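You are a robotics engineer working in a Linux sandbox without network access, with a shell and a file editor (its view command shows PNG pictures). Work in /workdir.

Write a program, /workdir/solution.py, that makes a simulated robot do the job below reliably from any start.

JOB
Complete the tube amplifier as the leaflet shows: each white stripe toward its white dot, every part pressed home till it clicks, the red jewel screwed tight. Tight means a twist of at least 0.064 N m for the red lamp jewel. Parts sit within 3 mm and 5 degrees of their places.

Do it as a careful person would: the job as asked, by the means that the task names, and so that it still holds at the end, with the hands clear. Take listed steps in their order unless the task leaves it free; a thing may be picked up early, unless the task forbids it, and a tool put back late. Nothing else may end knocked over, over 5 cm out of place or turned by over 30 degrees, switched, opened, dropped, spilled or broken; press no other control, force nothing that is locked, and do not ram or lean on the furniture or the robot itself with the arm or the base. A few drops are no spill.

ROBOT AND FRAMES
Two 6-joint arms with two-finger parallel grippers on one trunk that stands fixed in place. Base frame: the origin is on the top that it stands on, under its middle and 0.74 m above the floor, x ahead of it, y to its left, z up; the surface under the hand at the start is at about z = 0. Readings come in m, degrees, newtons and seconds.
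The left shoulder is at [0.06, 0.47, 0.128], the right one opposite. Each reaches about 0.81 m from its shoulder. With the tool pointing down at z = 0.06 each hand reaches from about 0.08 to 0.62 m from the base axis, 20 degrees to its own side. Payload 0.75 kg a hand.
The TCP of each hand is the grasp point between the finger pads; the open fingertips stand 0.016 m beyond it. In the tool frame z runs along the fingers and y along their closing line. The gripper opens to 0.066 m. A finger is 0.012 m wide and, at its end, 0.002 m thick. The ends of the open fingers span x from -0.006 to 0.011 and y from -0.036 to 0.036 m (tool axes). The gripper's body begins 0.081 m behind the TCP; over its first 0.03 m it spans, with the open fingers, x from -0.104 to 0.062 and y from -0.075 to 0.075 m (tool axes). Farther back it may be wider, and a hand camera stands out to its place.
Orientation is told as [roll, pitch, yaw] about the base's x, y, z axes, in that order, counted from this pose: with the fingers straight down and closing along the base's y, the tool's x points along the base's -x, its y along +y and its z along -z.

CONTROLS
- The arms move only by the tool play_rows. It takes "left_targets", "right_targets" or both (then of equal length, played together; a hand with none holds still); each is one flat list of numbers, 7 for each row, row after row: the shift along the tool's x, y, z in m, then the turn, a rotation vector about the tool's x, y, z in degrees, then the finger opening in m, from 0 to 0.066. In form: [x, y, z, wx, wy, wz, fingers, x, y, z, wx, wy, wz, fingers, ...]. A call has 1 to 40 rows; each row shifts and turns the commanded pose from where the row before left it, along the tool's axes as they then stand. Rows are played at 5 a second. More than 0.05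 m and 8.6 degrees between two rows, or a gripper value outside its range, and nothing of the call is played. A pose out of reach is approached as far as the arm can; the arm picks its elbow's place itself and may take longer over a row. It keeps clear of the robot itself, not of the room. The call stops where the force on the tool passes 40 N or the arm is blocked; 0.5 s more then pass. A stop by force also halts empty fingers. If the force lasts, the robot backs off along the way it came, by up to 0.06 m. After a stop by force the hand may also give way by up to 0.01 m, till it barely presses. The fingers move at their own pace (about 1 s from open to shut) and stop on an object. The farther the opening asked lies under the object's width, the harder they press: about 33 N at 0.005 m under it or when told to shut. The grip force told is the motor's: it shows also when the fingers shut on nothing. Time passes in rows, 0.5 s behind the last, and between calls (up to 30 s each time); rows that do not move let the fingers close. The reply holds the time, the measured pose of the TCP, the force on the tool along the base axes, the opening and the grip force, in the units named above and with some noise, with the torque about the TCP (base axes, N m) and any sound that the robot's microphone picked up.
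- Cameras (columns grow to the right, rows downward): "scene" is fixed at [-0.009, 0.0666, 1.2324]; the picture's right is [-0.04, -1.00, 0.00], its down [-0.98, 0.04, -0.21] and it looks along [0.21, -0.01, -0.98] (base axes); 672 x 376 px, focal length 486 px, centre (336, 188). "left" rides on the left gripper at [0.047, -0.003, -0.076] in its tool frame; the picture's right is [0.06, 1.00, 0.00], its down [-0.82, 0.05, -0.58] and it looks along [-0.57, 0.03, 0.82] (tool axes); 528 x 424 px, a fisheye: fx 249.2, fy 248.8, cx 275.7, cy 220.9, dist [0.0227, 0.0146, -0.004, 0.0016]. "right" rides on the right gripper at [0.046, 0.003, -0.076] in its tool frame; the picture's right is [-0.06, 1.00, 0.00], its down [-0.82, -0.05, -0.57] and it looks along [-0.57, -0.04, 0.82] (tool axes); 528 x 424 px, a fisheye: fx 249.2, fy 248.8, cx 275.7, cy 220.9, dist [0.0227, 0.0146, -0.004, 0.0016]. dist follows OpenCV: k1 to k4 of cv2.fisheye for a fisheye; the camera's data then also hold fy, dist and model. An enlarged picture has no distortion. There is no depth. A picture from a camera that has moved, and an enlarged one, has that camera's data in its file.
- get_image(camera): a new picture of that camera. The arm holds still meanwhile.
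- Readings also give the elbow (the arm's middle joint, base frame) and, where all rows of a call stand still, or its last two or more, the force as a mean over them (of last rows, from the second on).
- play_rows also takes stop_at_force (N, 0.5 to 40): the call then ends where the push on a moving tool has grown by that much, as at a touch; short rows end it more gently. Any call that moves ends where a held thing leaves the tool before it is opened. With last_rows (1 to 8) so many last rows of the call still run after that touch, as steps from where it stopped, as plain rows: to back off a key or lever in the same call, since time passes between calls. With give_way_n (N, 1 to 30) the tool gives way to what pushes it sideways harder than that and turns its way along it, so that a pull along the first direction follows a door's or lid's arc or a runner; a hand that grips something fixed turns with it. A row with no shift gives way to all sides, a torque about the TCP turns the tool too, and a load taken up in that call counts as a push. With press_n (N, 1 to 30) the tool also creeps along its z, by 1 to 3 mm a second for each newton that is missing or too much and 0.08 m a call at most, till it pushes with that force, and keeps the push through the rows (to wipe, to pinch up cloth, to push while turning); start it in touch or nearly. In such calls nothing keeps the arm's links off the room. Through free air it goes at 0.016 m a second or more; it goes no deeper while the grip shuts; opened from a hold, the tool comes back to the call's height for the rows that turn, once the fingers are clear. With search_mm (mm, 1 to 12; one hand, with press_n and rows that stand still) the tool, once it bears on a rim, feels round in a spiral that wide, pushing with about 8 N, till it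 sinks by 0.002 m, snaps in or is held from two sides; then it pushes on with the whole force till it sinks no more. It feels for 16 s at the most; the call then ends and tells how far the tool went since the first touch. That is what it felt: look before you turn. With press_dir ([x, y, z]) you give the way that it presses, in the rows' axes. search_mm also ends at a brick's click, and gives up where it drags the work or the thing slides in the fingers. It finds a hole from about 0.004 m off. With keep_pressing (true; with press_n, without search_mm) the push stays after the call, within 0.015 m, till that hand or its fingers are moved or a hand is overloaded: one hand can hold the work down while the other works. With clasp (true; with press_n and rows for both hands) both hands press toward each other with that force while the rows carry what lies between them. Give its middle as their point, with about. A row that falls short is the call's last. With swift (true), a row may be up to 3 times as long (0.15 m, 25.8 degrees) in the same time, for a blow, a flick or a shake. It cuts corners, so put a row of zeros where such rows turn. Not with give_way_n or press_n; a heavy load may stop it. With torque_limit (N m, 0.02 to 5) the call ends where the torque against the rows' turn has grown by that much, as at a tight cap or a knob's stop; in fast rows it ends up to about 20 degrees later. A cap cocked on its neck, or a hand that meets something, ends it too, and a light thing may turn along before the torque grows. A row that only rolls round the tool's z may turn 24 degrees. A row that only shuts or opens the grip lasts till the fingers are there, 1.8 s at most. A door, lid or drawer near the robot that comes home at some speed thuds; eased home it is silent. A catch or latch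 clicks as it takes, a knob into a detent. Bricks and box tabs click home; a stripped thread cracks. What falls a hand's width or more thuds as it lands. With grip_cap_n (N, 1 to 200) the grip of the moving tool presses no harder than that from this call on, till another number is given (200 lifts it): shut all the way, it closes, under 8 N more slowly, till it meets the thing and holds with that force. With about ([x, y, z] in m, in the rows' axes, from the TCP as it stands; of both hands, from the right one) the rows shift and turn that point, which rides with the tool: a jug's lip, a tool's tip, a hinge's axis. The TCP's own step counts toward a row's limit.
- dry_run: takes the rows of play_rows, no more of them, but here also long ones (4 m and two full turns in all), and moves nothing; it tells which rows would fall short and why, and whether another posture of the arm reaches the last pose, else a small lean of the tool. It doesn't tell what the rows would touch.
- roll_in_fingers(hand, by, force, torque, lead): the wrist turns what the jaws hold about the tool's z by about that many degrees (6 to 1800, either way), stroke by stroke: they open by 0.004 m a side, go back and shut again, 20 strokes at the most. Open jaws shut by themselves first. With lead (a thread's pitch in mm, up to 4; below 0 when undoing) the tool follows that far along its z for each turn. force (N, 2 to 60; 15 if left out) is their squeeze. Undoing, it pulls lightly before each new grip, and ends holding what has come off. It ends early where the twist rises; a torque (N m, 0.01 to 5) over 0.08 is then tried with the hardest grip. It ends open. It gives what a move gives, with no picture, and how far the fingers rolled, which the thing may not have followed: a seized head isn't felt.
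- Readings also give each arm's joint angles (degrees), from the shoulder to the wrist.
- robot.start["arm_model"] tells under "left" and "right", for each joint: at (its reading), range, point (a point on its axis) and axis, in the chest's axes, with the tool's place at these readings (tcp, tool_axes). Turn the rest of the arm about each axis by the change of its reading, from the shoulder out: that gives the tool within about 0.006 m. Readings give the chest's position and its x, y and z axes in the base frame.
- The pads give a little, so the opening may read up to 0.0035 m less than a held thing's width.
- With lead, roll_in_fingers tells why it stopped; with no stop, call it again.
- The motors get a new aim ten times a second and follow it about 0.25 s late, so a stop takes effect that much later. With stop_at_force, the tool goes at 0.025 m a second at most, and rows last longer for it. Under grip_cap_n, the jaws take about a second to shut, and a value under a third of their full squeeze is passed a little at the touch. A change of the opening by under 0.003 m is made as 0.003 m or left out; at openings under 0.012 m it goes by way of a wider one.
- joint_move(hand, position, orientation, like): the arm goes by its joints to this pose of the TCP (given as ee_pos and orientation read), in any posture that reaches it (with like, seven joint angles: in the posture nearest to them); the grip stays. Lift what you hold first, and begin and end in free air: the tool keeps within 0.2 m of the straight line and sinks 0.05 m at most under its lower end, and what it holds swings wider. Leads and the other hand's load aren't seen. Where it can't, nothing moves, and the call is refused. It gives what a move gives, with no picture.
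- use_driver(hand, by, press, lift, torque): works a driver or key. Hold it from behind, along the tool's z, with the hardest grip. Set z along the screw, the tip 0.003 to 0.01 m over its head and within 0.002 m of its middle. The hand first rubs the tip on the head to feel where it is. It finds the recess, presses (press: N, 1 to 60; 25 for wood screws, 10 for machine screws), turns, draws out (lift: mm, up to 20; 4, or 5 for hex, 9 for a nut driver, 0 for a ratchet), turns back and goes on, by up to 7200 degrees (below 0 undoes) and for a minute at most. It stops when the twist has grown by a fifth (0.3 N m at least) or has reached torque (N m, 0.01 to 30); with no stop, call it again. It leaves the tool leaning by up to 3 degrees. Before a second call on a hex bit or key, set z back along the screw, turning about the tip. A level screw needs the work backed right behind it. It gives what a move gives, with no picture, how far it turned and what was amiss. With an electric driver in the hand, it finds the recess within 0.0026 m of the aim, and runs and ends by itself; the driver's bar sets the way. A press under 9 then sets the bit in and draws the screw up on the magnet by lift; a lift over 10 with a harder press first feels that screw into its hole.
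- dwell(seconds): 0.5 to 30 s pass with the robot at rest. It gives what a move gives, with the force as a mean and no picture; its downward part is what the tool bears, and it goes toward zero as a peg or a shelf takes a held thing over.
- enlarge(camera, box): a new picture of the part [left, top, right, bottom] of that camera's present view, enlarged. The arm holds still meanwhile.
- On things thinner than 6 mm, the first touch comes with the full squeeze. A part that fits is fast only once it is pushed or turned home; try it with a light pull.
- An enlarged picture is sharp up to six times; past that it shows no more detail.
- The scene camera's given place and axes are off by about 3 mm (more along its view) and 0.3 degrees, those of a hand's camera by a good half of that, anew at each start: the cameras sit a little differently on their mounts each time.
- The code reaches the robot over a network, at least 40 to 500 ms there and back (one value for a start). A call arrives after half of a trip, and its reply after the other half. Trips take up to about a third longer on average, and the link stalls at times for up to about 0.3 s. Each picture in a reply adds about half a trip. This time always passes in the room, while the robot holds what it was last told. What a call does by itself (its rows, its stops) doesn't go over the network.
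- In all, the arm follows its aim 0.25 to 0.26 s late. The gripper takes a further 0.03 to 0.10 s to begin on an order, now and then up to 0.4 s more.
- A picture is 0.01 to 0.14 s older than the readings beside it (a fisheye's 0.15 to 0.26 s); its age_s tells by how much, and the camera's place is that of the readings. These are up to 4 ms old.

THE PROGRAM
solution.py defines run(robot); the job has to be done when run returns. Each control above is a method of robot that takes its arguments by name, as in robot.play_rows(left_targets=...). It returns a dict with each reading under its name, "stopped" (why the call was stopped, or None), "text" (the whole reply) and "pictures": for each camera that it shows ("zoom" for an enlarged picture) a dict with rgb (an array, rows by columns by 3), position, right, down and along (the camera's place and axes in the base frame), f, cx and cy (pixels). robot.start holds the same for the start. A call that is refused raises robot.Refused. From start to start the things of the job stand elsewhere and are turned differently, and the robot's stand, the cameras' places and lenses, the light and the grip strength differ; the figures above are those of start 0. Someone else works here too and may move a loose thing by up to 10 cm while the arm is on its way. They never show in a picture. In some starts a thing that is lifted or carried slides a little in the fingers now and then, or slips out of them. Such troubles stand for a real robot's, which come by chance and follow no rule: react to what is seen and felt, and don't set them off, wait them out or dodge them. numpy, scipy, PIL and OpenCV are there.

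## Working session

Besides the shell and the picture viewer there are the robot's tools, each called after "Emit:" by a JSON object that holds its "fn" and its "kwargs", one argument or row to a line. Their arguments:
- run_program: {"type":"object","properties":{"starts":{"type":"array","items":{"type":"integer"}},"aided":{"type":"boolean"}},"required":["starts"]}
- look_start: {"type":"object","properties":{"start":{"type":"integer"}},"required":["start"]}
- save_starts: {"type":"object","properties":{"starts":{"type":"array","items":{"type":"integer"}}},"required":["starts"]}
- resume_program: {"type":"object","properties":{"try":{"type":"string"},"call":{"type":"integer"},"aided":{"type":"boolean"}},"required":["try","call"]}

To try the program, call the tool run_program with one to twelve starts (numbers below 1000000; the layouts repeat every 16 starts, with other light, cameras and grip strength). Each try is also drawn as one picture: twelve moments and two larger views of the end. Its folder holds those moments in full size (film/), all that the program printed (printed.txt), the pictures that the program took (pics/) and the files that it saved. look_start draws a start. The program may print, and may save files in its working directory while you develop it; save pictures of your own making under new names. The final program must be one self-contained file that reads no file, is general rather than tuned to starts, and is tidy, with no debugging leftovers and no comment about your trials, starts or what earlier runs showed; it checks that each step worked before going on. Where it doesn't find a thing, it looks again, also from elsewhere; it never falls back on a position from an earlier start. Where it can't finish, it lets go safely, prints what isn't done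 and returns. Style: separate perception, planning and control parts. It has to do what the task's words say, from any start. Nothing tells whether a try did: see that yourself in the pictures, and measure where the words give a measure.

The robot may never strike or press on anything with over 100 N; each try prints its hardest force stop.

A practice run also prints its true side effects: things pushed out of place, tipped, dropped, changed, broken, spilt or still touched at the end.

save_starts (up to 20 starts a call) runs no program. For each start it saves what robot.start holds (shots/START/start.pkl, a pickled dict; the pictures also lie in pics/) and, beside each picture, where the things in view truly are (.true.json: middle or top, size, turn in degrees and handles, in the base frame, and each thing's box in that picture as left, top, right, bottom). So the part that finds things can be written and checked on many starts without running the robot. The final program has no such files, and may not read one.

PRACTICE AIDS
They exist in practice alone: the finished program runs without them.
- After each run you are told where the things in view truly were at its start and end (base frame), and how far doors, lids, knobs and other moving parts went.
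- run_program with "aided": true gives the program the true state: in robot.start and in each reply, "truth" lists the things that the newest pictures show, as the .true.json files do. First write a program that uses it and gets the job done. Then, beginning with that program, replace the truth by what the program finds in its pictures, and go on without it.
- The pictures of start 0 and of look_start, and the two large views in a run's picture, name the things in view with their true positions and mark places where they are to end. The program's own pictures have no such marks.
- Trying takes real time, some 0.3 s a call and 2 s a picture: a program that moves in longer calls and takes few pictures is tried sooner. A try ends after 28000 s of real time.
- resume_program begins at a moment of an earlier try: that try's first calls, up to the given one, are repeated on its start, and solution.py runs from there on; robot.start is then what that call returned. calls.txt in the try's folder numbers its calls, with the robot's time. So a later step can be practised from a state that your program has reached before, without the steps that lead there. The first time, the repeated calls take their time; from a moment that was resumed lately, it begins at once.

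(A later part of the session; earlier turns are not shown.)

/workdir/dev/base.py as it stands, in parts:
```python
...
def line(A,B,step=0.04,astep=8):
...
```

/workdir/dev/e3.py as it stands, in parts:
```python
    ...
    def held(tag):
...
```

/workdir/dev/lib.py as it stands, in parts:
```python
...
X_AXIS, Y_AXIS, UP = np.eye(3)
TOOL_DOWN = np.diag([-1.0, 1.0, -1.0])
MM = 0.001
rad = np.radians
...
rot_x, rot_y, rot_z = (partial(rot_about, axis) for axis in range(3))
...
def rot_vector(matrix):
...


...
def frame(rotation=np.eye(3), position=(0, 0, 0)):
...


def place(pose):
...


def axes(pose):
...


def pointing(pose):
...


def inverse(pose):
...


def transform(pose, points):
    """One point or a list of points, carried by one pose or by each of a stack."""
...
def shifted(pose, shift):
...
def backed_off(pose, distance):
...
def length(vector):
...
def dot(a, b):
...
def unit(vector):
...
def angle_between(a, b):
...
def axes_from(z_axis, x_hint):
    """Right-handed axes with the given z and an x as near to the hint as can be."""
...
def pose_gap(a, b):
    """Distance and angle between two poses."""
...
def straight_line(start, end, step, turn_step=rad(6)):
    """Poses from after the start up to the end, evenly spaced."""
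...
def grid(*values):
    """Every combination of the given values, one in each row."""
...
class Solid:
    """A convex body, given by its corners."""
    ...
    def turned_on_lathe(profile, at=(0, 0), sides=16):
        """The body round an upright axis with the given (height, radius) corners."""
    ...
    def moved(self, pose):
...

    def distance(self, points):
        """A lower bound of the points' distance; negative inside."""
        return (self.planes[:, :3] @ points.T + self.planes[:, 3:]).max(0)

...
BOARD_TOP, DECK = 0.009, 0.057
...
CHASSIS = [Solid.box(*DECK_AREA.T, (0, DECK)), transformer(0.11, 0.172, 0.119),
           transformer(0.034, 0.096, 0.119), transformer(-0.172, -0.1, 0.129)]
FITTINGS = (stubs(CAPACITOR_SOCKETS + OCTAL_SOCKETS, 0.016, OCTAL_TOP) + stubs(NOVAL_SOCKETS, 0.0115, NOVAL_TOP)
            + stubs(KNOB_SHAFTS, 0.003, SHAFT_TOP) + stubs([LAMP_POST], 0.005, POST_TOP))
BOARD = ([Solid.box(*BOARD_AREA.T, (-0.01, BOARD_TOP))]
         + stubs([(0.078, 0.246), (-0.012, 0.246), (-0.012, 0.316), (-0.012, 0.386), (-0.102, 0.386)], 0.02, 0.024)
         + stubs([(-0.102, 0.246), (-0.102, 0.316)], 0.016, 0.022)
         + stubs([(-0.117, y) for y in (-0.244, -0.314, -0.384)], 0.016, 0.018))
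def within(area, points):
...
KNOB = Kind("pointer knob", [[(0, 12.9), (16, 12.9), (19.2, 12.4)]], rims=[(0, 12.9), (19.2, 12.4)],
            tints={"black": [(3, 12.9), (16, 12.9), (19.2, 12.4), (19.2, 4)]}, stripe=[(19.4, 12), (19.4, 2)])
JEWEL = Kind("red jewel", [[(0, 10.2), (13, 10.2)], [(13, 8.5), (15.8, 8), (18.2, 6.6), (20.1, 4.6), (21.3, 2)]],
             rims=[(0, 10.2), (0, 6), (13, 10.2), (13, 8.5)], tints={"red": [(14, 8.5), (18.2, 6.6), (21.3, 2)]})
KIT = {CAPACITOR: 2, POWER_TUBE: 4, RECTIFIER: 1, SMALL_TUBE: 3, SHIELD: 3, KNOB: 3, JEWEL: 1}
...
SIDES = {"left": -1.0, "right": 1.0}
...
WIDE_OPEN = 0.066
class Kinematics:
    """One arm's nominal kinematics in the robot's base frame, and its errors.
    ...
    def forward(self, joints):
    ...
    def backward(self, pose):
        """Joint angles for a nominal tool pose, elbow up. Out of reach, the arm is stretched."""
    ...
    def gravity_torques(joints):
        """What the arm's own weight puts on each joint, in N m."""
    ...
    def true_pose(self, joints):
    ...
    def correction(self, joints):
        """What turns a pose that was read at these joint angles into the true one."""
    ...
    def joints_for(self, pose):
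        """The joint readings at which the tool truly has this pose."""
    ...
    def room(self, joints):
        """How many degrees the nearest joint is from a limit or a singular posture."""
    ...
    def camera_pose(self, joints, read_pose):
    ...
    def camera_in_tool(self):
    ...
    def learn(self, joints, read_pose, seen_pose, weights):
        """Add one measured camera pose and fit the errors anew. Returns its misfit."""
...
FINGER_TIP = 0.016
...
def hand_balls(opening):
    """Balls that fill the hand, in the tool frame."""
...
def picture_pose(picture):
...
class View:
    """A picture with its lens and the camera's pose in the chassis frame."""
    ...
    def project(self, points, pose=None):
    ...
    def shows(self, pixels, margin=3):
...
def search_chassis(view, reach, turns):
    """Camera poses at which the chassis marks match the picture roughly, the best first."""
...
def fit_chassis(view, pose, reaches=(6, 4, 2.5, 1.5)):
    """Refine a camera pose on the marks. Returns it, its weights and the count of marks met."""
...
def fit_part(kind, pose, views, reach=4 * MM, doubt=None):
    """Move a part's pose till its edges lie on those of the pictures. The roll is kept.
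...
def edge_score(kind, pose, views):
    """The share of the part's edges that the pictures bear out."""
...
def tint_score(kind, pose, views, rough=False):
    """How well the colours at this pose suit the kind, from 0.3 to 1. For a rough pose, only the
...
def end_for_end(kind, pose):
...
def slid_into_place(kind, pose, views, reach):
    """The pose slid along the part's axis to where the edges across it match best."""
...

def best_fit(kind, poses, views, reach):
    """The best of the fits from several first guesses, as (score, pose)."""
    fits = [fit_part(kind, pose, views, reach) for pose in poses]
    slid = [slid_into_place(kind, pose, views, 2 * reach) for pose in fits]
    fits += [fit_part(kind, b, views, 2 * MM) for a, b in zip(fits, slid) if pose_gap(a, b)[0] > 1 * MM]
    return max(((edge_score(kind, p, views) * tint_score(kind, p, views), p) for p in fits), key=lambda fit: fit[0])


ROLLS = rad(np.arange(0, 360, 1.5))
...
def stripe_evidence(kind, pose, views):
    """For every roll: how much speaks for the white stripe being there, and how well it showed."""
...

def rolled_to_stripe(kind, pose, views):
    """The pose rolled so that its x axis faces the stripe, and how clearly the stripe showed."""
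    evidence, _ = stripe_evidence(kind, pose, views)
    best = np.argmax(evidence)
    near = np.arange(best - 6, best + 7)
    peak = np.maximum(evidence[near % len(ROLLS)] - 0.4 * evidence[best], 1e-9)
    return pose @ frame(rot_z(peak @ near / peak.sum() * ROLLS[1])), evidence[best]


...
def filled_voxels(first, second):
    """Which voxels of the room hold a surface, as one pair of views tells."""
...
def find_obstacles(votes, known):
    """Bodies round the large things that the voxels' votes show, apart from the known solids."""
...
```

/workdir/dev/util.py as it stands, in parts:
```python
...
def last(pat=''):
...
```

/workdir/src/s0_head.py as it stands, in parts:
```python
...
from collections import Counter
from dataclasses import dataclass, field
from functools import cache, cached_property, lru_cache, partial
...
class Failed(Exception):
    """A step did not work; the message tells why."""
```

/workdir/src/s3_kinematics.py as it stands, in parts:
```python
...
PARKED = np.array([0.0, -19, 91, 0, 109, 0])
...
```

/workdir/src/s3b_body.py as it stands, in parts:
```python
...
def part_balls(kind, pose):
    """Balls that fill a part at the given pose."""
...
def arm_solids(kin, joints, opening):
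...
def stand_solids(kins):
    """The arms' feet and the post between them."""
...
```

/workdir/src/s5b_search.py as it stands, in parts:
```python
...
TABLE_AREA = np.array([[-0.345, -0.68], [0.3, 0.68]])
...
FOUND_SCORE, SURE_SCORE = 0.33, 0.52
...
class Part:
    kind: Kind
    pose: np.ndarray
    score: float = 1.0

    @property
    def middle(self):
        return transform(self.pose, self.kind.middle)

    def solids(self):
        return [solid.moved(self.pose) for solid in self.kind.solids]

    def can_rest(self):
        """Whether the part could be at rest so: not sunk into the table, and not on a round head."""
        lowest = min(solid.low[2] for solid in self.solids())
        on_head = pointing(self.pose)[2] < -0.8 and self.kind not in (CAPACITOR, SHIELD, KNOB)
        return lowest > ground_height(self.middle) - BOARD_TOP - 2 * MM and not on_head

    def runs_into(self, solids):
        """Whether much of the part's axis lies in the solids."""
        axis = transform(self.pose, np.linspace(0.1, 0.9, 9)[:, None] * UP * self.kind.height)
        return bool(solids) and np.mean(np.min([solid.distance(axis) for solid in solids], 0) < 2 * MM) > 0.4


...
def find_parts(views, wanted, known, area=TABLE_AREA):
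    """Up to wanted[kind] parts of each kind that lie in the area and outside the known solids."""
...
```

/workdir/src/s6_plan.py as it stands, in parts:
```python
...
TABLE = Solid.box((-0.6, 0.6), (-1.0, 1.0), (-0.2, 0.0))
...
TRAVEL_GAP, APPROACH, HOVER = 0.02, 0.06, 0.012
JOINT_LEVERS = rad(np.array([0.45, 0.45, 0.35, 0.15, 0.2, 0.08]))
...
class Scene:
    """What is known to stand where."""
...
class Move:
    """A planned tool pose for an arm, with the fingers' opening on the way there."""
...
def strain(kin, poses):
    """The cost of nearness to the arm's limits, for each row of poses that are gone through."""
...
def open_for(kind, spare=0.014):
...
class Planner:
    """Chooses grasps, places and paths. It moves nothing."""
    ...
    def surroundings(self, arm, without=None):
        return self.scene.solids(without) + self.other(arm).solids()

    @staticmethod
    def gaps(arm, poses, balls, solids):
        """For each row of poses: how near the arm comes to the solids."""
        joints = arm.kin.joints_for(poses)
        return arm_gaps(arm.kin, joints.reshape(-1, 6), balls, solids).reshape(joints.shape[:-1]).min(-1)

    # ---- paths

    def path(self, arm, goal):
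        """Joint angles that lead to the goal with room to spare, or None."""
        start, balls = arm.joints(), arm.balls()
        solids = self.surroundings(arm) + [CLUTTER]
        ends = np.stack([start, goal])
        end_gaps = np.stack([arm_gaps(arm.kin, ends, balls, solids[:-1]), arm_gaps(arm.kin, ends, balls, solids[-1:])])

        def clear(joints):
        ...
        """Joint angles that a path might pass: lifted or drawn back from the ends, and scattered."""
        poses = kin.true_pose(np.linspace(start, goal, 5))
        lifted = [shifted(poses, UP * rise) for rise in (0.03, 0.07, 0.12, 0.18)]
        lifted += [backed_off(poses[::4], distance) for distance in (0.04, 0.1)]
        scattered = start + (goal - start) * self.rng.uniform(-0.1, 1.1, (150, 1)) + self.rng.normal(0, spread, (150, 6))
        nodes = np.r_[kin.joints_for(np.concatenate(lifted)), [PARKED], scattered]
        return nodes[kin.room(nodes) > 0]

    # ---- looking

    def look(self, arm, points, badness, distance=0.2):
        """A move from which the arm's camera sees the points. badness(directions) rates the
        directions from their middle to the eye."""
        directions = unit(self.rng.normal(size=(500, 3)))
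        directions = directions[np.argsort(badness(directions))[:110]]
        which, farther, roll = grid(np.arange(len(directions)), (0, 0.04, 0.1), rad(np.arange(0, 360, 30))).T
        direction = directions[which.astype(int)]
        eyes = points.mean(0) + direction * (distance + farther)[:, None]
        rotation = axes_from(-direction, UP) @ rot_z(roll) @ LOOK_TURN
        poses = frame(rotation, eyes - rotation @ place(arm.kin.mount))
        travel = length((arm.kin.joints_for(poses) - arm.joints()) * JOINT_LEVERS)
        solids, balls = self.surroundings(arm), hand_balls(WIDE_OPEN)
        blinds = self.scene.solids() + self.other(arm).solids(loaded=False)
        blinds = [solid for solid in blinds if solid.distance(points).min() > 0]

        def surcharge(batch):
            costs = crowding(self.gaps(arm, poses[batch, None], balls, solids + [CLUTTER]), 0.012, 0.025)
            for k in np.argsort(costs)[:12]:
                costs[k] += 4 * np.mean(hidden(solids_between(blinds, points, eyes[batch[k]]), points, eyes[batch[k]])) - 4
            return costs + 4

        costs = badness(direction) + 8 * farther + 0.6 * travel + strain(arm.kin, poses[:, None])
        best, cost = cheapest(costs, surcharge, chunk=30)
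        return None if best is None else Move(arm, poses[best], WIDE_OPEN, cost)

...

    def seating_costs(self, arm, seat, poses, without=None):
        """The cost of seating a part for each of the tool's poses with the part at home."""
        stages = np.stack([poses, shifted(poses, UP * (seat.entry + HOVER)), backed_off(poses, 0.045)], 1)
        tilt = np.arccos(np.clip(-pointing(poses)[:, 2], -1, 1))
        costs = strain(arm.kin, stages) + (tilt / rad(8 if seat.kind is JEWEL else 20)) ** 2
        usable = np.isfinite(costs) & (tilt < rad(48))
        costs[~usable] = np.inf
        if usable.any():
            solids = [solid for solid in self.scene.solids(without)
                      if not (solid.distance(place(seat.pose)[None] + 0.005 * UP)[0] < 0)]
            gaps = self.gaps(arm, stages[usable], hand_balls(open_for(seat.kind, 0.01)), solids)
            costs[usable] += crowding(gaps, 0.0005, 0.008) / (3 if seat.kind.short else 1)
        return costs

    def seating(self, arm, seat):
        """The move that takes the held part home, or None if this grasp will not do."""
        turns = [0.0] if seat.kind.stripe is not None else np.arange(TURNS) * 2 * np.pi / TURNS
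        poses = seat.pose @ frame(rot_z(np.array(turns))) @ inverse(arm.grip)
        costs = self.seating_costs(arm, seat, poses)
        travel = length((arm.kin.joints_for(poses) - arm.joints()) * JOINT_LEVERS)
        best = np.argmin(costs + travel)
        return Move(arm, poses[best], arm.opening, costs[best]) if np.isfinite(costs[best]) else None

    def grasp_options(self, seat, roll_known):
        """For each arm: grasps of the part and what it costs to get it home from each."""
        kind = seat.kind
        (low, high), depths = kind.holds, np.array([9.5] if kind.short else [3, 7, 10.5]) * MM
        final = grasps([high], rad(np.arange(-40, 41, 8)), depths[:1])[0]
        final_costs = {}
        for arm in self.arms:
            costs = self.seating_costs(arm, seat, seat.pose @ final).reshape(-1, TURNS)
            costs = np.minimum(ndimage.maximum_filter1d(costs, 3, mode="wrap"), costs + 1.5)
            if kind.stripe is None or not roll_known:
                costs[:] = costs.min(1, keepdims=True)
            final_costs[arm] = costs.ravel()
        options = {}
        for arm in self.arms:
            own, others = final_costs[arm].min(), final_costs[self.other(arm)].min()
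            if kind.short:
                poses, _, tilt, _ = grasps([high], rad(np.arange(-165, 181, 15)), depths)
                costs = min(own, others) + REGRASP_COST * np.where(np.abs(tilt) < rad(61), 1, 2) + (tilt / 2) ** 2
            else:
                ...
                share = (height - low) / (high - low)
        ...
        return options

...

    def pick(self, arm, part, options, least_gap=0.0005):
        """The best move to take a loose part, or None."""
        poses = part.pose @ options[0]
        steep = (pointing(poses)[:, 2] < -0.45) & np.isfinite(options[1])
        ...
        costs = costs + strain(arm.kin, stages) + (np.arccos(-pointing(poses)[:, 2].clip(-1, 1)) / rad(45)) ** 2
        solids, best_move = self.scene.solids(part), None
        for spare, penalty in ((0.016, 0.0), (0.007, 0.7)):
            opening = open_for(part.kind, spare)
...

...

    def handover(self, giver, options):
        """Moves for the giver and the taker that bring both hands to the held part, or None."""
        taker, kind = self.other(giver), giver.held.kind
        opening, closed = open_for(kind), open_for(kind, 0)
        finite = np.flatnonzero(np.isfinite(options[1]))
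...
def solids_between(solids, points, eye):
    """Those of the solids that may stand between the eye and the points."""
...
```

```bash
cd /workdir; cat > src/s7_arm.py <<'E'
# ======================================================================================
# Control: one arm
# ======================================================================================

COMPLIANCE = np.array([0.105, 0.105, 0.1, 0.7, 0.5, 0.7])  # degrees for each N m
FRICTION_LAG = np.array([0.27, 0.65, 0.45, 0.25, 0.3, 0.35])
NEAR_ENOUGH = np.array([0.025, 0.025, 0.03, 0.07, 0.05, 0.15])
CHASSIS_GUESS = (0.35, 0.03)


class Lost(Failed):
    """A part is not where it was taken to be; `place` is where it was last."""

    def __init__(self, message, last_place):
        super().__init__(message)
        self.place = last_place


class Arm:
    """Moves one arm to true poses in spite of its sag, friction and joint errors."""

    def __init__(self, robot, name, readings):
        self.robot, self.name, self.readings = robot, name, readings
        shoulder = np.add(readings["arm_model"][name]["point"][1], readings["chest position"])
        mount = inverse(self.read_pose()) @ picture_pose(readings["pictures"][name])
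        self.kin = Kinematics(name, shoulder, mount, CHASSIS_GUESS)
        self.lens = View(readings["pictures"][name], np.eye(4))
        self.trim, self.opening, self.held, self.grip = np.zeros(6), WIDE_OPEN, None, None
        self.command, self.adrift, self.at_rest = self.resting_command(), True, False

    # ---- state

    def value(self, key):
        return self.readings[f"{self.name}_{key}"]

    def read_pose(self):
        turn = Rotation.from_euler("xyz", self.value("orientation"), degrees=True).as_matrix()
        return frame(turn @ TOOL_DOWN, self.value("ee_pos"))

    def joints(self):
        coarse, fine = np.delete(self.value("joint angles"), 2), self.kin.backward(self.read_pose())
        return fine if np.abs(fine - coarse).max() < 0.5 else coarse

    def pose(self):
        return self.kin.correction(self.joints()) @ self.read_pose()

    def gap(self):
        return round(float(self.value("finger_gap")), 3)

    def hold(self, part):
        """Note that the part, at its present pose, rides with the tool."""
        self.held, self.grip = part, inverse(self.pose()) @ part.pose

    def carried(self):
        self.held.pose = self.pose() @ self.grip
        return self.held

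    def cargo(self):
        return part_balls(self.held.kind, self.grip) if self.held else np.zeros((0, 4))

    def balls(self):
        return np.r_[hand_balls(self.gap()), self.cargo()]

    def solids(self, loaded=True):
        return arm_solids(self.kin, self.joints(), self.gap()) + (self.carried().solids() if loaded and self.held else [])

    # ---- talking to the robot

    def call(self, control, **arguments):
        reply = getattr(self.robot, control)(**arguments)
        self.readings.update(reply)
        self.at_rest = False
        if reply["stopped"]:
            self.command, self.adrift = self.resting_command(), True
        if self.held and self.opening == 0 and self.gap() < 0.6 * self.held.kind.width:
            part, self.held = self.carried(), None
            raise Lost(f"the {part.kind.name} slipped out of the fingers", part.middle)
        return reply

    def play(self, commands, **options):
        """Play commanded poses as rows."""
        for first in range(0, len(commands), 40):
            rows = []
            for command in commands[first:first + 40]:
                step = inverse(self.command) @ command
                rows += [*place(step), *np.degrees(rot_vector(axes(step))), self.opening]
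                self.command = command
            reply = self.call("play_rows", **{self.name + "_targets": [float(v) for v in rows]}, **options)
            if reply["stopped"]:
                break
        return reply

    def anchor(self):
        """Make the commanded pose known exactly again."""
        command = self.resting_command()
        angles = Rotation.from_matrix(axes(command) @ TOOL_DOWN).as_euler("xyz", degrees=True)
        reply = self.call("joint_move", hand=self.name, position=place(command).tolist(),
                          orientation=angles.tolist(), like=np.insert(self.joints(), 2, 0).tolist())
        if not reply["stopped"]:
            self.command, self.adrift = command, False

    def set_fingers(self, opening):
        if opening != self.opening:
            self.opening = opening
            for _ in range(3):
                self.play([self.command])
                if self.value("finger_force") > 5 if opening == 0 else abs(self.gap() - opening) < 0.0035:
                    break

    # ---- moving

    def aim(self, joints):
        """The commanded joint angles at which the arm hangs at these readings."""
        return joints - COMPLIANCE * self.kin.gravity_torques(joints) + self.trim

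    def resting_command(self):
        return self.kin.forward(self.aim(self.joints()))

    def commands_through(self, aims):
        """Commanded poses that lead through commanded joint angles, linear in the joints."""
        here, commands = self.kin.backward(self.command), []
        for goal in aims:
            count = int(np.abs(goal - here).max() / 20) + 1
            while True:
                poses = np.r_[[commands[-1] if commands else self.command],
                              self.kin.forward(np.linspace(here, goal, count + 1)[1:])]
                shifts, turns = pose_gap(poses[:-1], poses[1:])
                excess = max(shifts.max() / 0.045, turns.max() / rad(8.3))
                if excess <= 1:
                    break
                count = max(count + 1, int(count * excess))
            here, commands = goal, commands + list(poses[1:])
        return commands

    def follow(self, waypoints, free=True):
        """Go through joint readings, leading each joint by its friction. In free air, what is
        left over at the end corrects the next moves."""
        aims, reached = [], self.joints()
        for joints in waypoints:
            way = np.sign(joints - reached) * (np.abs(joints - reached) > NEAR_ENOUGH)
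            aims.append(self.aim(joints) + FRICTION_LAG * way)
            reached = np.where(way, joints, reached)
        reply = self.play(self.commands_through(aims))
        if reply["stopped"] and free:
            raise Failed(f"the {self.name} arm was stopped: {reply['stopped']}")
        if free:
            self.trim = np.clip(self.trim + 0.3 * np.abs(way) * (reached - self.joints()), -0.8, 0.8)
        return reply

    def glide(self, pose, step=0.012, free=True):
        """Go to a pose in a straight line."""
        joints = self.kin.joints_for(straight_line(self.pose(), pose, step))
        if self.kin.room(joints).min() < -4 or np.abs(np.diff(np.r_[[self.joints()], joints], axis=0)).max() > 40:
            raise Failed(f"the {self.name} arm cannot go straight on")
        return self.follow(joints, free)

    def miss(self, pose):
        """How far the fingertips and the ends of the held part are from where this pose puts them."""
        points = np.r_[[[0, 0.015, FINGER_TIP], [0, -0.015, FINGER_TIP]], self.cargo()[:, :3]]
        return length(transform(self.pose(), points) - transform(pose, points)).max()

    def settle(self, pose, tolerance, tries=4):
        """Creep up on a nearby pose; every move ends a little differently."""
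        for _ in range(tries):
            if self.miss(pose) > tolerance:
                self.glide(pose)

    def push(self, joints, force):
        """Lean from these joint angles so that the TCP bears on its support with a force vector."""
        levers = (place(self.kin.true_pose(joints + 0.01 * np.eye(6))) - place(self.kin.true_pose(joints))) / rad(0.01)
        lead = COMPLIANCE * (levers @ force)
        aim = self.aim(joints) + lead + np.clip(3 * lead, -FRICTION_LAG, FRICTION_LAG)
        return self.play(self.commands_through(np.linspace(self.kin.backward(self.command), aim, 3)[1:]))

    def relax(self):
        """Stop bearing on anything."""
        self.play(self.commands_through([self.aim(self.joints())]))

    # ---- pictures

    def picture(self, box=None):
        if not self.at_rest:
            self.call("dwell", seconds=0.5)
            self.at_rest = True
        if box is None:
            picture = self.robot.get_image(camera=self.name)["pictures"][self.name]
        else:
            picture = self.robot.enlarge(camera=self.name, box=[int(v) for v in box])["pictures"]["zoom"]
        return View(picture, self.kin.camera_pose(self.joints(), picture_pose(picture)))

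    def eye(self):
        return place(self.pose() @ self.kin.camera_in_tool())

    def close_up(self, points, margin=12):
        """An enlarged picture that takes in the given points."""
        pixels = self.lens.project(points, self.pose() @ self.kin.camera_in_tool())
        half = np.clip(np.ptp(pixels, axis=0).max() / 2 + margin, 44, 150)
        middle = np.clip((pixels.min(0) + pixels.max(0)) / 2, half, self.lens.size - half)
        return self.picture([*(middle - half), *(middle + half)])


# ======================================================================================
# Control: both arms in the scene
# ======================================================================================

class Cell:
    """Takes the arms from place to place without touching anything."""

    def __init__(self, robot):
        readings = dict(robot.start)
        self.robot, self.arms = robot, [Arm(robot, name, readings) for name in SIDES]
        self.scene = Scene([TABLE] + CHASSIS + FITTINGS + BOARD)
        self.planner = Planner(self.scene, self.arms)
        self.other = self.planner.other

    def travel_to_joints(self, arm, goal):
        """Go to joint angles, with the other arm making way if need be."""
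        for _ in range(3):
            if arm.adrift:
                with suppress(self.robot.Refused):
                    arm.anchor()
            route = self.planner.path(arm, goal)
            if route is None and not self.parked(self.other(arm)) and goal is not PARKED:
                self.park(self.other(arm))
                route = self.planner.path(arm, goal)
            if route is None:
                raise Failed(f"there is no free way for the {arm.name} arm")
            arm.follow(np.repeat(route, 2, 0)[:-1])
            if np.abs(arm.joints() - goal).max() < 2.5:
                return
            arm.adrift = True
        raise Failed(f"the {arm.name} arm does not get to its place")

    def travel(self, arm, pose):
        self.travel_to_joints(arm, arm.kin.joints_for(pose))

    @staticmethod
    def parked(arm):
        return np.abs(arm.joints() - PARKED).max() < 3

    def park(self, arm):
        if not self.parked(arm):
            self.travel_to_joints(arm, PARKED)

    def make_way(self, arm, *poses):
        """Park the other arm if it stands near where this one is to go."""
        other = self.other(arm)
        if self.planner.gaps(arm, np.stack(poses)[None], arm.balls(), other.solids())[0] < 0.025:
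            self.park(other)


E
cat > src/s8_observe.py <<'E'
# ======================================================================================
# Control: moving the cameras to see
# ======================================================================================

# Views of the chassis: the hand's yaw, tilt and lean in degrees, its distance, and the y it looks at.
CALIBRATION_VIEWS = [(0, -15, 0, 0.24, 0.08), (50, -10, 0, 0.22, 0.1), (100, -25, 10, 0.24, 0.03),
                     (-40, -10, 25, 0.24, 0.1), (40, -35, -25, 0.26, 0.08), (0, 15, 0, 0.22, 0.12),
                     (90, -55, 0, 0.27, 0.0), (20, -50, 20, 0.24, -0.02)]
# Arcs round the shoulder from which the table is surveyed: radius, the hand's tilt and yaw, headings.
SURVEY_ARCS = [(0.18, 0, 0, (-50, 0, 48, 95)), (0.31, 0, 0, (88, 55, 15, -25)),
               (0.41, 3, 0, (-5, 22, 50, 76)), (0.54, 20, 168, (68, 47, 26))]
SURVEY_BOXES = [(106, 0, 276, 170), (276, 0, 446, 170)]
ENOUGH_MARKS, CLEAR_STRIPE = 110, 0.3


def calibration_poses(kin):
    for yaw, tilt, lean, distance, y in CALIBRATION_VIEWS:
        rotation = rot_z(kin.side * rad(yaw)) @ rot_y(rad(tilt)) @ rot_x(kin.side * rad(lean)) @ TOOL_DOWN
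        eye = [-0.03, -kin.side * y, DECK] - rotation @ [-0.3, 0, 0.95] * distance
        yield frame(rotation, eye - rotation @ place(kin.mount))


def survey_poses(kin, swing):
    for radius, tilt, yaw, headings in SURVEY_ARCS:
        for heading in headings:
            turn = rot_z(kin.side * rad(heading + swing))
            rotation = turn @ rot_y(-rad(tilt)) @ rot_z(kin.side * rad(yaw)) @ TOOL_DOWN
            eye = kin.true_shoulder * [1, 1, 0] + turn @ [radius, 0, 0.35]
            yield frame(rotation, eye - rotation @ place(kin.mount))


def area_round(point, reach):
    return np.clip([point[:2] - reach, point[:2] + reach], *TABLE_AREA)


def centred_in_fingers(kind, grip):
    """The pose in the tool frame that a part takes when the flat pads shut on it."""
    axis, middle = pointing(grip) * [1, 0, 1], transform(grip, kind.middle) * [1, 0, 1]
    rotation = axes_from(axis, axes(grip)[:, 0])
    return frame(rotation, middle - rotation @ kind.middle)


def doubt(rotation, turns, shifts):
    """A covariance from spreads in degrees and millimetres about and along the rotation's axes."""
    root = np.kron(np.eye(2), rotation) * np.r_[rad(turns), np.multiply(shifts, MM)]
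    return root @ root.T


class Observer:
    """Takes pictures and keeps the scene up to date."""

    def __init__(self, cell):
        self.cell, self.scene, self.planner = cell, cell.scene, cell.planner

    def calibrate(self, arm):
        """Find the chassis, and fit the arm's errors to views of it from several sides."""
        kin = arm.kin
        for y in (0.16, 0.06, 0.22):
            self.cell.travel(arm, frame(TOOL_DOWN, (-0.08, -kin.side * y, 0.27)))
            if self.sight_chassis(arm, (0.1, 0.22), rad(np.arange(-16, 17, 4)), 6):
                break
        else:
            raise Failed("the chassis was not found")
        for pose in calibration_poses(kin):
            if kin.room(kin.joints_for(pose)) > 0:
                self.cell.travel(arm, pose)
                self.sight_chassis(arm, (0.016, 0.016), rad([-3, 0, 3]), 2)
        self.cell.park(arm)
        if len(kin.sightings) < 5:
            raise Failed("the chassis showed in too few pictures")

    @staticmethod
    def sight_chassis(arm, reach, turns, count):
        view = arm.picture()
        fits = [fit_chassis(view, pose) for pose in [view.pose] + search_chassis(view, reach, turns)[:count]]
        pose, weights, met = max(fits, key=lambda fit: fit[2])
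        if met >= ENOUGH_MARKS:
            arm.kin.learn(arm.joints(), view.read_pose, pose, weights)
        return met >= ENOUGH_MARKS

    # ---- the table

    def tour(self, area, swing):
        """Take each arm in turn to the places from which the area shows."""
        spots = np.c_[grid(*np.linspace(*area, 4).T * 0.6 + area.mean(0)[:, None] * 0.4), np.zeros(16)]
        for arm in self.cell.arms:
            self.cell.park(arm)
        for arm in self.cell.arms:
            for pose in survey_poses(arm.kin, swing):
                pixels = arm.lens.project(spots, pose @ arm.kin.mount)
                useful = area is TABLE_AREA or within(np.array([SURVEY_BOXES[0][:2], SURVEY_BOXES[1][2:]]), pixels).any()
                if useful and self.planner.can_stand(arm, pose):
                    self.cell.travel(arm, pose)
                    yield arm
            self.cell.park(arm)

    def first_survey(self):
        """Find the parts, and whatever else stands on the table."""
        self.scene.fixed += stand_solids([arm.kin for arm in self.cell.arms])
        views, votes = [], 0
        for arm in self.tour(TABLE_AREA, 0):
            views += [arm.picture(box) for box in SURVEY_BOXES]
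            first = arm.picture()
            arm.play([arm.command @ frame(position=(0, 0.035, 0))])
            votes = votes + filled_voxels(first, arm.picture())
        self.scene.fixed += find_obstacles(votes, self.scene.fixed)
        self.list_parts(views, TABLE_AREA)

    def survey(self, area=TABLE_AREA, swing=0):
        self.list_parts([arm.picture(box) for arm in self.tour(area, swing) for box in SURVEY_BOXES], area)

    def list_parts(self, views, area):
        scene = self.scene
        scene.loose = [part for part in scene.loose if not within(area, part.middle)]
        elsewhere = scene.loose + scene.seated + [arm.held for arm in self.cell.arms if arm.held]
        wanted = KIT - Counter(part.kind for part in elsewhere)
        for view in views:
            view.blinds = CHASSIS + [solid for part in scene.seated for solid in part.solids()]
        known = [solid.shrunk(0.008) if solid.high[2] > 0.1 else solid for solid in scene.solids()]
        scene.loose += find_parts(views, wanted, known, area)

    # ---- single parts

    def close_up(self, arm, part):
        """A picture of the part that knows what stands in front of it."""
        corners = np.concatenate([solid.corners for solid in part.solids()])
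        view = arm.close_up(corners)
        blinds = self.scene.solids(part) + [s for each in self.cell.arms for s in each.solids(loaded=False)]
        view.blinds = [solid for solid in solids_between(blinds, corners, view.eye)
                       if solid.distance(np.stack([view.eye, part.middle])).min() > 0.002 and solid.high[2] > part.middle[2] - part.kind.radius]
        return view

    def confirm(self, arm, part):
        """Check from close by that a loose part lies where it was seen, and refine its pose."""
        views = [self.close_up(arm, part)]
        score, pose = best_fit(part.kind, [part.pose, end_for_end(part.kind, part.pose)], views, 4 * MM,
                               doubt(np.eye(3), (1.5, 1.5, 10), (5, 5, 0.7)))
        if score < 0.3 or length(transform(pose, part.kind.middle) - part.middle) > 0.008:
            return False
        part.pose = pose
        part.note_stripe(views, CLEAR_STRIPE)
        return True

    def measure_held(self, arm, helper=None, clarity=CLEAR_STRIPE):
        """Find how the held part sits in the fingers, with the other hand's camera if it is at hand."""
        arm.grip = centred_in_fingers(arm.held.kind, arm.grip)
        part = arm.carried()
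        views = [self.close_up(each, part) for each in (arm, helper) if each]
        tool = arm.pose()
        spread = doubt(axes(tool), (1.0, 8, 1.0), (4, 0.6, 4))
        score, pose = best_fit(part.kind, [part.pose, end_for_end(part.kind, part.pose)], views, 4 * MM, spread)
        if score < SURE_SCORE or pose_gap(pose, part.pose)[0] > 3 * MM:
            slips = [tool @ frame(rot_y(turn), (x, 0, z)) @ arm.grip
                     for turn, x, z in grid(rad([-20, -8, 0, 8, 20]), (-0.005, 0.005), (0, 0.008))]
            score, pose = max((score, pose), best_fit(part.kind, slips, views, 5 * MM, spread), key=lambda fit: fit[0])
        if score < 0.25:
            raise Failed(f"the {part.kind.name} does not show clearly in the fingers")
        part.pose = pose
        part.note_stripe(views, clarity)
        arm.hold(part)

    def measure_at_rest(self, part, arms):
        """Refine the pose of a part that was just let go. Returns how well it showed."""
        views = [self.close_up(arm, part) for arm in arms]
        score, part.pose = best_fit(part.kind, [part.pose], views, 3 * MM)
        part.note_stripe(views, CLEAR_STRIPE)
        return score


E
cat > src/s9_steps.py <<'E'
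# ======================================================================================
# Control: the steps of the assembly
# ======================================================================================

ATTEMPTS, GOOD_SEATING = 9, 3.5
PRESS_FORCES = (14, 20, 25, 29, 33, 36)


def clicked(reply):
    return any(sound in line for line in reply["text"].splitlines() if "heard" in line for sound in ("snap", "click"))


class Assembler:
    """Takes the parts home one by one, and checks each step."""

    def __init__(self, cell, observer):
        self.cell, self.observer, self.scene, self.planner = cell, observer, cell.scene, cell.planner

    def fill(self, seat):
        """Fit a part to the seat, starting over where a step fails."""
        for attempt in range(ATTEMPTS):
            try:
                arm = next((arm for arm in self.cell.arms if arm.held), None) or self.take(seat, attempt)
                self.insert(self.regrasp_for(arm, seat), seat)
                return True
            except (Failed, self.cell.robot.Refused) as error:
                print(f"{seat.kind.name}: {error}")
                raise
        return False

    # ---- picking up

    def choose(self, seat):
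        """The loose part that is best to take for the seat, and the move to take it."""
        parts = [part for part in self.scene.loose if part.kind is seat.kind]
        for least_gap in (0.0005, -0.002):
            moves = [(self.planner.pick(arm, part, seat, least_gap), part) for part in parts for arm in self.cell.arms]
            moves = [(move, part) for move, part in moves if move]
            if moves:
                return min(moves, key=lambda item: item[0].cost + 3 * item[1].misses - 4 * min(item[1].score, SURE_SCORE))
        raise Failed(f"no {seat.kind.name} was seen where a hand can take it")

    def take(self, seat, attempt):
        """Look at a loose part from close by, pick it up and return the arm that holds it."""
        move, part = self.choose(seat)
        arm = move.arm
        for _ in range(2):
            self.cell.make_way(arm, move.pose, backed_off(move.pose, APPROACH))
            arm.set_fingers(move.opening)
            self.cell.travel(arm, backed_off(move.pose, APPROACH))
            if not self.observer.confirm(arm, part):
                raise Lost(f"the {part.kind.name} is not where it was seen", part.middle)
            move = self.planner.pick(arm, part, seat, -0.002) or move
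            shift, turn = pose_gap(backed_off(move.pose, APPROACH), arm.pose())
            if shift < 0.02 and turn < rad(16):
                break
        else:
            self.cell.travel(arm, backed_off(move.pose, APPROACH))
        arm.set_fingers(move.opening)
        self.close_on(arm, part, move.pose)
        self.scene.loose.remove(part)
        arm.glide(shifted(arm.pose(), UP * 0.02), 0.007)
        self.cell.travel(arm, self.planner.lifted(arm))
        return arm

    def close_on(self, arm, part, pose):
        """Slide the open fingers round a part and shut them."""
        arm.glide(backed_off(pose, 0.035))
        arm.settle(backed_off(pose, 0.035), 1.5 * MM, 2)
        arm.glide(backed_off(pose, 0.003), 0.008, free=False)
        if arm.miss(backed_off(pose, 0.003)) < 4 * MM:
            arm.glide(pose, free=False)
        opening = arm.opening
        if arm.miss(pose) < 4 * MM:
            arm.set_fingers(0.0)
            if -4.5 * MM < arm.gap() - part.kind.width < 3.5 * MM:
                arm.hold(part)
                arm.grip = centred_in_fingers(part.kind, arm.grip)
                return
        arm.set_fingers(opening)
        arm.glide(backed_off(pose, APPROACH))
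        raise Lost(f"the fingers did not get round the {part.kind.name}", part.middle)

    # ---- changing the grasp

    def regrasp_for(self, arm, seat):
        """Pass the part on or set it down till a hand holds it so that it can go home."""
        for _ in range(5):
            move = self.planner.seating(arm, seat)
            if move and move.cost < GOOD_SEATING:
                return arm
            moves = self.planner.handover(arm, seat)
            if move and (not moves or move.cost < moves[0].cost):
                return arm
            if moves:
                arm = self.hand_over(*moves)
            else:
                self.put_down(arm)
                arm = self.take(seat, 0)
        raise Failed(f"no way was found to hold the {seat.kind.name} for its seat")

    def hand_over(self, give, take):
        giver, taker = give.arm, take.arm
        grasp = inverse(give.pose @ giver.grip) @ take.pose
        self.cell.make_way(giver, give.pose)
        self.cell.travel(giver, give.pose)
        taker.set_fingers(take.opening)
        self.cell.travel(taker, backed_off(giver.carried().pose @ grasp, APPROACH))
        before = giver.carried().pose
        self.observer.measure_held(giver, taker)
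        part = giver.carried()
        if pointing(part.pose) @ pointing(before) < 0.9:
            return giver
        unrolled = frame(axes_from(pointing(part.pose), axes(before)[:, 0]), place(part.pose))
        try:
            self.close_on(taker, part, unrolled @ grasp)
        except Lost as error:
            raise Failed(error)
        giver.held = None
        giver.set_fingers(open_for(part.kind))
        giver.glide(backed_off(giver.pose(), APPROACH))
        self.observer.measure_held(taker, giver)
        return taker

    def put_down(self, arm):
        move = self.planner.put_down(arm)
        if move is None:
            raise Failed(f"there is no free place for the {arm.held.kind.name}")
        self.cell.make_way(arm, move.pose)
        self.cell.travel(arm, shifted(move.pose, 0.03 * UP))
        arm.glide(shifted(move.pose, -0.001 * UP), 0.006, free=False)
        self.scene.loose.append(self.let_go(arm, move.opening, APPROACH))

    @staticmethod
    def let_go(arm, opening, distance):
        part, arm.held = arm.carried(), None
        arm.set_fingers(opening)
        arm.glide(backed_off(arm.pose(), distance), 0.008)
        return part

    # ---- seating

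    def line_up(self, arm, seat):
        """Hold the part over its seat, upright and with the stripe toward the dot, as the other hand sees it."""
        spotter, part, watching = self.cell.other(arm), arm.held, False
        for look in range(8):
            move = self.planner.seating(arm, seat)
            if move is None:
                raise Failed(f"the {part.kind.name} cannot go home in this grasp")
            arm.carried().roll_to(arm.pose() @ inverse(move.pose) @ seat.pose)
            arm.hold(part)
            hover = shifted(move.pose, UP * (seat.entry + HOVER))
            if arm.miss(hover) > 0.01:
                if not watching:
                    self.cell.make_way(arm, hover)
                self.cell.travel(arm, hover)
            arm.settle(hover, 1.5 * MM, 2)
            if not watching or self.cell.parked(spotter):
                view = self.planner.watch(spotter, arm)
                if view is None:
                    raise Failed("the other hand cannot get a view of the seat")
                spotter.set_fingers(WIDE_OPEN)
                self.cell.travel(spotter, view.pose)
                watching = True
            before = arm.grip
            self.observer.measure_held(arm, spotter, CLEAR_STRIPE - 0.03 * max(0, look - 3))
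            shift, turn = pose_gap(before, arm.grip)
            if (part.roll_known or part.kind.stripe is None) and shift < 4 * MM and turn < rad(12):
                return
        raise Failed(f"the stripe of the {part.kind.name} was not found")

    def insert(self, arm, seat):
        self.line_up(arm, seat)
        if seat.kind is JEWEL:
            return self.screw_on(arm, seat)
        home = seat.pose @ inverse(arm.grip)
        self.lower(arm, seat, home)
        if not self.press(arm):
            raise Failed(f"the {seat.kind.name} did not click")
        part = self.let_go(arm, open_for(seat.kind, 0.01), 0.045)
        self.scene.seated.append(part)
        self.observer.measure_at_rest(part, self.cell.arms)

    def lower(self, arm, seat, home):
        """Lower the part into its seat till it rests just short of home."""
        def height():
            return place(arm.pose())[2] - place(home)[2]

        mouth = shifted(home, UP * (seat.entry + 0.002))
        arm.glide(shifted(mouth, UP * 0.002), 0.005)
        arm.settle(mouth, 0.5 * MM, 6)
        arm.glide(shifted(home, -0.001 * UP), 0.003 if seat.entry < 0.02 else 0.006, free=False)
        if height() > 3.5 * MM:
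            arm.push(arm.kin.joints_for(shifted(home, UP * height())), -8 * UP)
        if height() > 3.5 * MM:
            arm.glide(shifted(home, UP * (seat.entry + HOVER)), 0.005, free=False)
            raise Failed(f"the {seat.kind.name} did not go into its seat")

    @staticmethod
    def press(arm):
        """Push down harder and harder till the part clicks."""
        joints, home = arm.joints(), False
        for force in PRESS_FORCES:
            reply = arm.push(joints, -force * UP)
            home = clicked(reply)
            if home or reply["stopped"]:
                break
        arm.relax()
        return home

    def screw_on(self, arm, seat):
        raise Failed("not yet")


E
python3 - <<'E'
import re
def sub(f,a,b,n=1):
    s=open(f).read(); assert a in s,(f,a); open(f,'w').write(s.replace(a,b,n))
sub('/workdir/src/s0_head.py','from dataclasses','from contextlib import suppress\nfrom dataclasses')
sub('/workdir/src/s1_geometry.py','''    def distance(self, points):''','''    def shrunk(self, margin):
        return Solid(self.corners, self.planes + [0, 0, 0, margin])

    def distance(self, points):''')
sub('/workdir/src/s5_parts.py','''def best_fit(kind, poses, views, reach):
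    """The best of the fits from several first guesses, as (score, pose)."""
    fits = [fit_part(kind, pose, views, reach) for pose in poses]
    slid = [slid_into_place(kind, pose, views, 2 * reach) for pose in fits]
    fits += [fit_part(kind, b, views, 2 * MM) for a, b in zip(fits, slid) if pose_gap(a, b)[0] > 1 * MM]
    return max(((edge_score(kind, p, views) * tint_score(kind, p, views), p) for p in fits), key=lambda fit: fit[0])
''','''def fit_score(kind, pose, views):
    """How well the pictures bear out a part at this pose. A knob's pointer tells its top."""
    score = edge_score(kind, pose, views) * tint_score(kind, pose, views)
    if kind is KNOB:
        evidence, seen = stripe_evidence(kind, pose, views)
        score *= 1 + 0.4 * (min(evidence.max(), 0.6) - 0.3) * min(seen.max(), 1)
    return score


def best_fit(kind, poses, views, reach, doubt=None):
    """The best of the fits from several first guesses, as (score, pose)."""
    fits = [fit_part(kind, pose, views, reach, doubt) for pose in poses]
    slid = [slid_into_place(kind, pose, views, 2 * reach) for pose in fits]
    fits += [fit_part(kind, b, views, 2 * MM, doubt) for a, b in zip(fits, slid) if pose_gap(a, b)[0] > 1 * MM]
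    return max(((fit_score(kind, pose, views), pose) for pose in fits), key=lambda fit: fit[0])
''')
s=open('/workdir/src/s5_parts.py').read()
s=s[:s.index('def rolled_to_stripe')]+'''def find_stripe(kind, pose, view):
    """The stripe's roll from the pose's x axis, how clearly it showed, and how well each roll showed.
    The part's outline is fitted to this very view first, so that the camera's error drops out."""
    pose = fit_part(kind, pose, [view], 1.5 * MM, np.diag([rad(0.7)] * 3 + [0.7 * MM] * 3) ** 2)
    evidence, seen = stripe_evidence(kind, pose, [view])
    best = np.argmax(evidence)
    near = np.arange(best - 6, best + 7)
    peak = np.maximum(evidence[near % len(ROLLS)] - 0.4 * evidence[best], 1e-9)
    return peak @ near / peak.sum() * ROLLS[1], evidence[best], seen


'''
open('/workdir/src/s5_parts.py','w').write(s)
sub('/workdir/src/s5b_search.py','''    score: float = 1.0

''','''    score: float = 1.0
    misses: int = 0
    roll_known: bool = False
    unseen: np.ndarray = field(default_factory=lambda: np.ones(len(ROLLS)))

''')
sub('/workdir/src/s5b_search.py','''    def can_rest(self):''','''    def roll_to(self, pose):
        """Roll the part's frame about its axis till its x points as near as can be like the pose's."""
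        x, y, _ = axes(pose)[:, 0] @ axes(self.pose)
        self.pose = self.pose @ frame(rot_z(np.arctan2(y, x)))
        self.unseen = np.roll(self.unseen, -round(np.arctan2(y, x) / ROLLS[1]))

    def note_stripe(self, views, clarity):
        """Roll the frame to the stripe if a view shows it this clearly; else note which sides were seen."""
        if self.kind.stripe is None:
            return
        sightings = [find_stripe(self.kind, self.pose, view) for view in views]
        roll, clearest, _ = max(sightings, key=lambda s: s[1] * (s[1] > clarity) * s[2][round(s[0] / ROLLS[1]) % len(ROLLS)])
        seen = np.max([seen for _, _, seen in sightings], 0)
        self.unseen = self.unseen * (1 - 0.8 * np.clip(2 * seen - 0.6, 0, 1))
        if clearest > clarity:
            self.roll_to(self.pose @ frame(rot_z(roll)))
        self.roll_known = clearest > clarity or (self.roll_known and seen[0] < 0.6)

    def can_rest(self):''')
f='/workdir/src/s6_plan.py'
sub(f,'''    # ---- paths
''','''    def can_stand(self, arm, pose):
        return (arm.kin.room(arm.kin.joints_for(pose)) > 0
                and self.gaps(arm, pose[None, None], arm.balls(), self.surroundings(arm))[0] > 0.01)

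    # ---- paths
''')
sub(f,'''    # ---- looking

    def look(self, arm, points, badness, distance=0.2):
        """A move from which the arm's camera sees the points. badness(directions) rates the
        directions from their middle to the eye."""
        directions = unit(self.rng.normal(size=(500, 3)))
''','''    def lifted(self, arm):
        """The tool's pose with what it holds well above the things on the table."""
        poses = shifted(arm.pose(), np.linspace(0, 0.05, 6)[:, None] * UP)
        return poses[np.argmin(strain(arm.kin, poses[:, None]) - 0.3 * np.arange(6))]

    # ---- looking

    def watch(self, arm, holder, distance=0.19):
        """A move from which the arm's camera sees the part in the holder's hand from the white dots' side."""
        part, tool = holder.carried(), holder.pose()
        points = transform(part.pose, np.linspace(0, part.kind.height, 5)[:, None] * UP)
        own_view = unit(holder.eye() - part.middle)

        def badness(directions):
            return ((angle_between(directions * [1, 1, 0], -X_AXIS) / rad(30)) ** 2
                    + ((np.arcsin(directions[:, 2]) - rad(22)) / rad(20)) ** 2
                    + 3 * (angle_between(directions, own_view) < rad(35)))

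        sweep = Solid.turned_on_lathe([(-0.24, 0.13), (-0.07, 0.13)]).moved(tool)
        directions = unit(self.rng.normal(size=(1200, 3)))
''')
sub(f,'''solids, balls = self.surroundings(arm), hand_balls(WIDE_OPEN)''','''solids, balls = self.surroundings(arm) + [sweep], hand_balls(WIDE_OPEN)''')
sub(f,'''self.scene.solids() + self.other(arm).solids(loaded=False)''','''self.scene.solids() + holder.solids(loaded=False)[2:]''')
sub(f,'''    def seating_costs(self, arm, seat, poses, without=None):''','''    def seating_costs(self, arm, seat, poses):''')
sub(f,'''            solids = [solid for solid in self.scene.solids(without)
                      if not (solid.distance(place(seat.pose)[None] + 0.005 * UP)[0] < 0)]
            gaps = self.gaps(arm, stages[usable], hand_balls(open_for(seat.kind, 0.01)), solids)
''','''            gaps = self.gaps(arm, stages[usable], hand_balls(open_for(seat.kind, 0.01)), self.scene.solids())
''')
s=open(f).read()
a=s.index('    def seating(self, arm, seat):'); b=s.index('    def grasp_options')
s=s[:a]+'''    def seating(self, arm, seat):
        """The move that takes the held part home, or None if this grasp will not do. While the stripe
        has not been found, the side that was seen least is turned to the dot."""
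        part = arm.held
        rolls = ROLLS[:1] if part.roll_known else ROLLS[::5]
        poses = seat.pose @ inverse(arm.grip @ frame(rot_z(rolls)))
        costs = self.seating_costs(arm, seat, poses)
        travel = length((arm.kin.joints_for(poses) - arm.joints()) * JOINT_LEVERS) + 0.3 * pose_gap(poses, arm.pose())[1]
        if part.kind.stripe is not None and not part.roll_known:
            unseen = ndimage.uniform_filter1d(part.unseen, len(ROLLS) // 4, mode="wrap")[::5]
            travel += 6 * (1 - unseen / unseen.max())
        best = np.argmin(costs + travel)
        return Move(arm, poses[best], arm.opening, costs[best]) if np.isfinite(costs[best]) else None

    @lru_cache(4)
'''+s[b:]
s=s.replace('''    def pick(self, arm, part, options, least_gap=0.0005):
        """The best move to take a loose part, or None."""
''','''    def pick(self, arm, part, seat, least_gap):
        """The best move to take a loose part for a seat, or None."""
        options = self.grasp_options(seat, part.roll_known)[arm]
''')
s=s.replace('''        solids, best_move = self.scene.solids(part), None
''','''        shift, turn = pose_gap(stages[:, 3], arm.pose())
        costs += 0.5 * np.minimum(turn / rad(20) + shift / 0.03, 1)
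        solids, best_move = self.scene.solids(part), None
''')
s=s.replace('''    def handover(self, giver, options):
        """Moves for the giver and the taker that bring both hands to the held part, or None."""
        taker, kind = self.other(giver), giver.held.kind
''','''    def handover(self, giver, seat):
        """Moves for the giver and the taker that bring both hands to the held part, or None."""
        taker, kind = self.other(giver), giver.held.kind
        options = self.grasp_options(seat, giver.held.roll_known)[taker]
''')
open(f,'w').write(s)
E
grep -n "rolled_to_stripe" -r src dev/*.py | grep -v lib.py
```

```text
dev/t19.py:9:        V=views_of(p.middle,Z,6); P,c=rolled_to_stripe(p.kind,p.pose,V)
```

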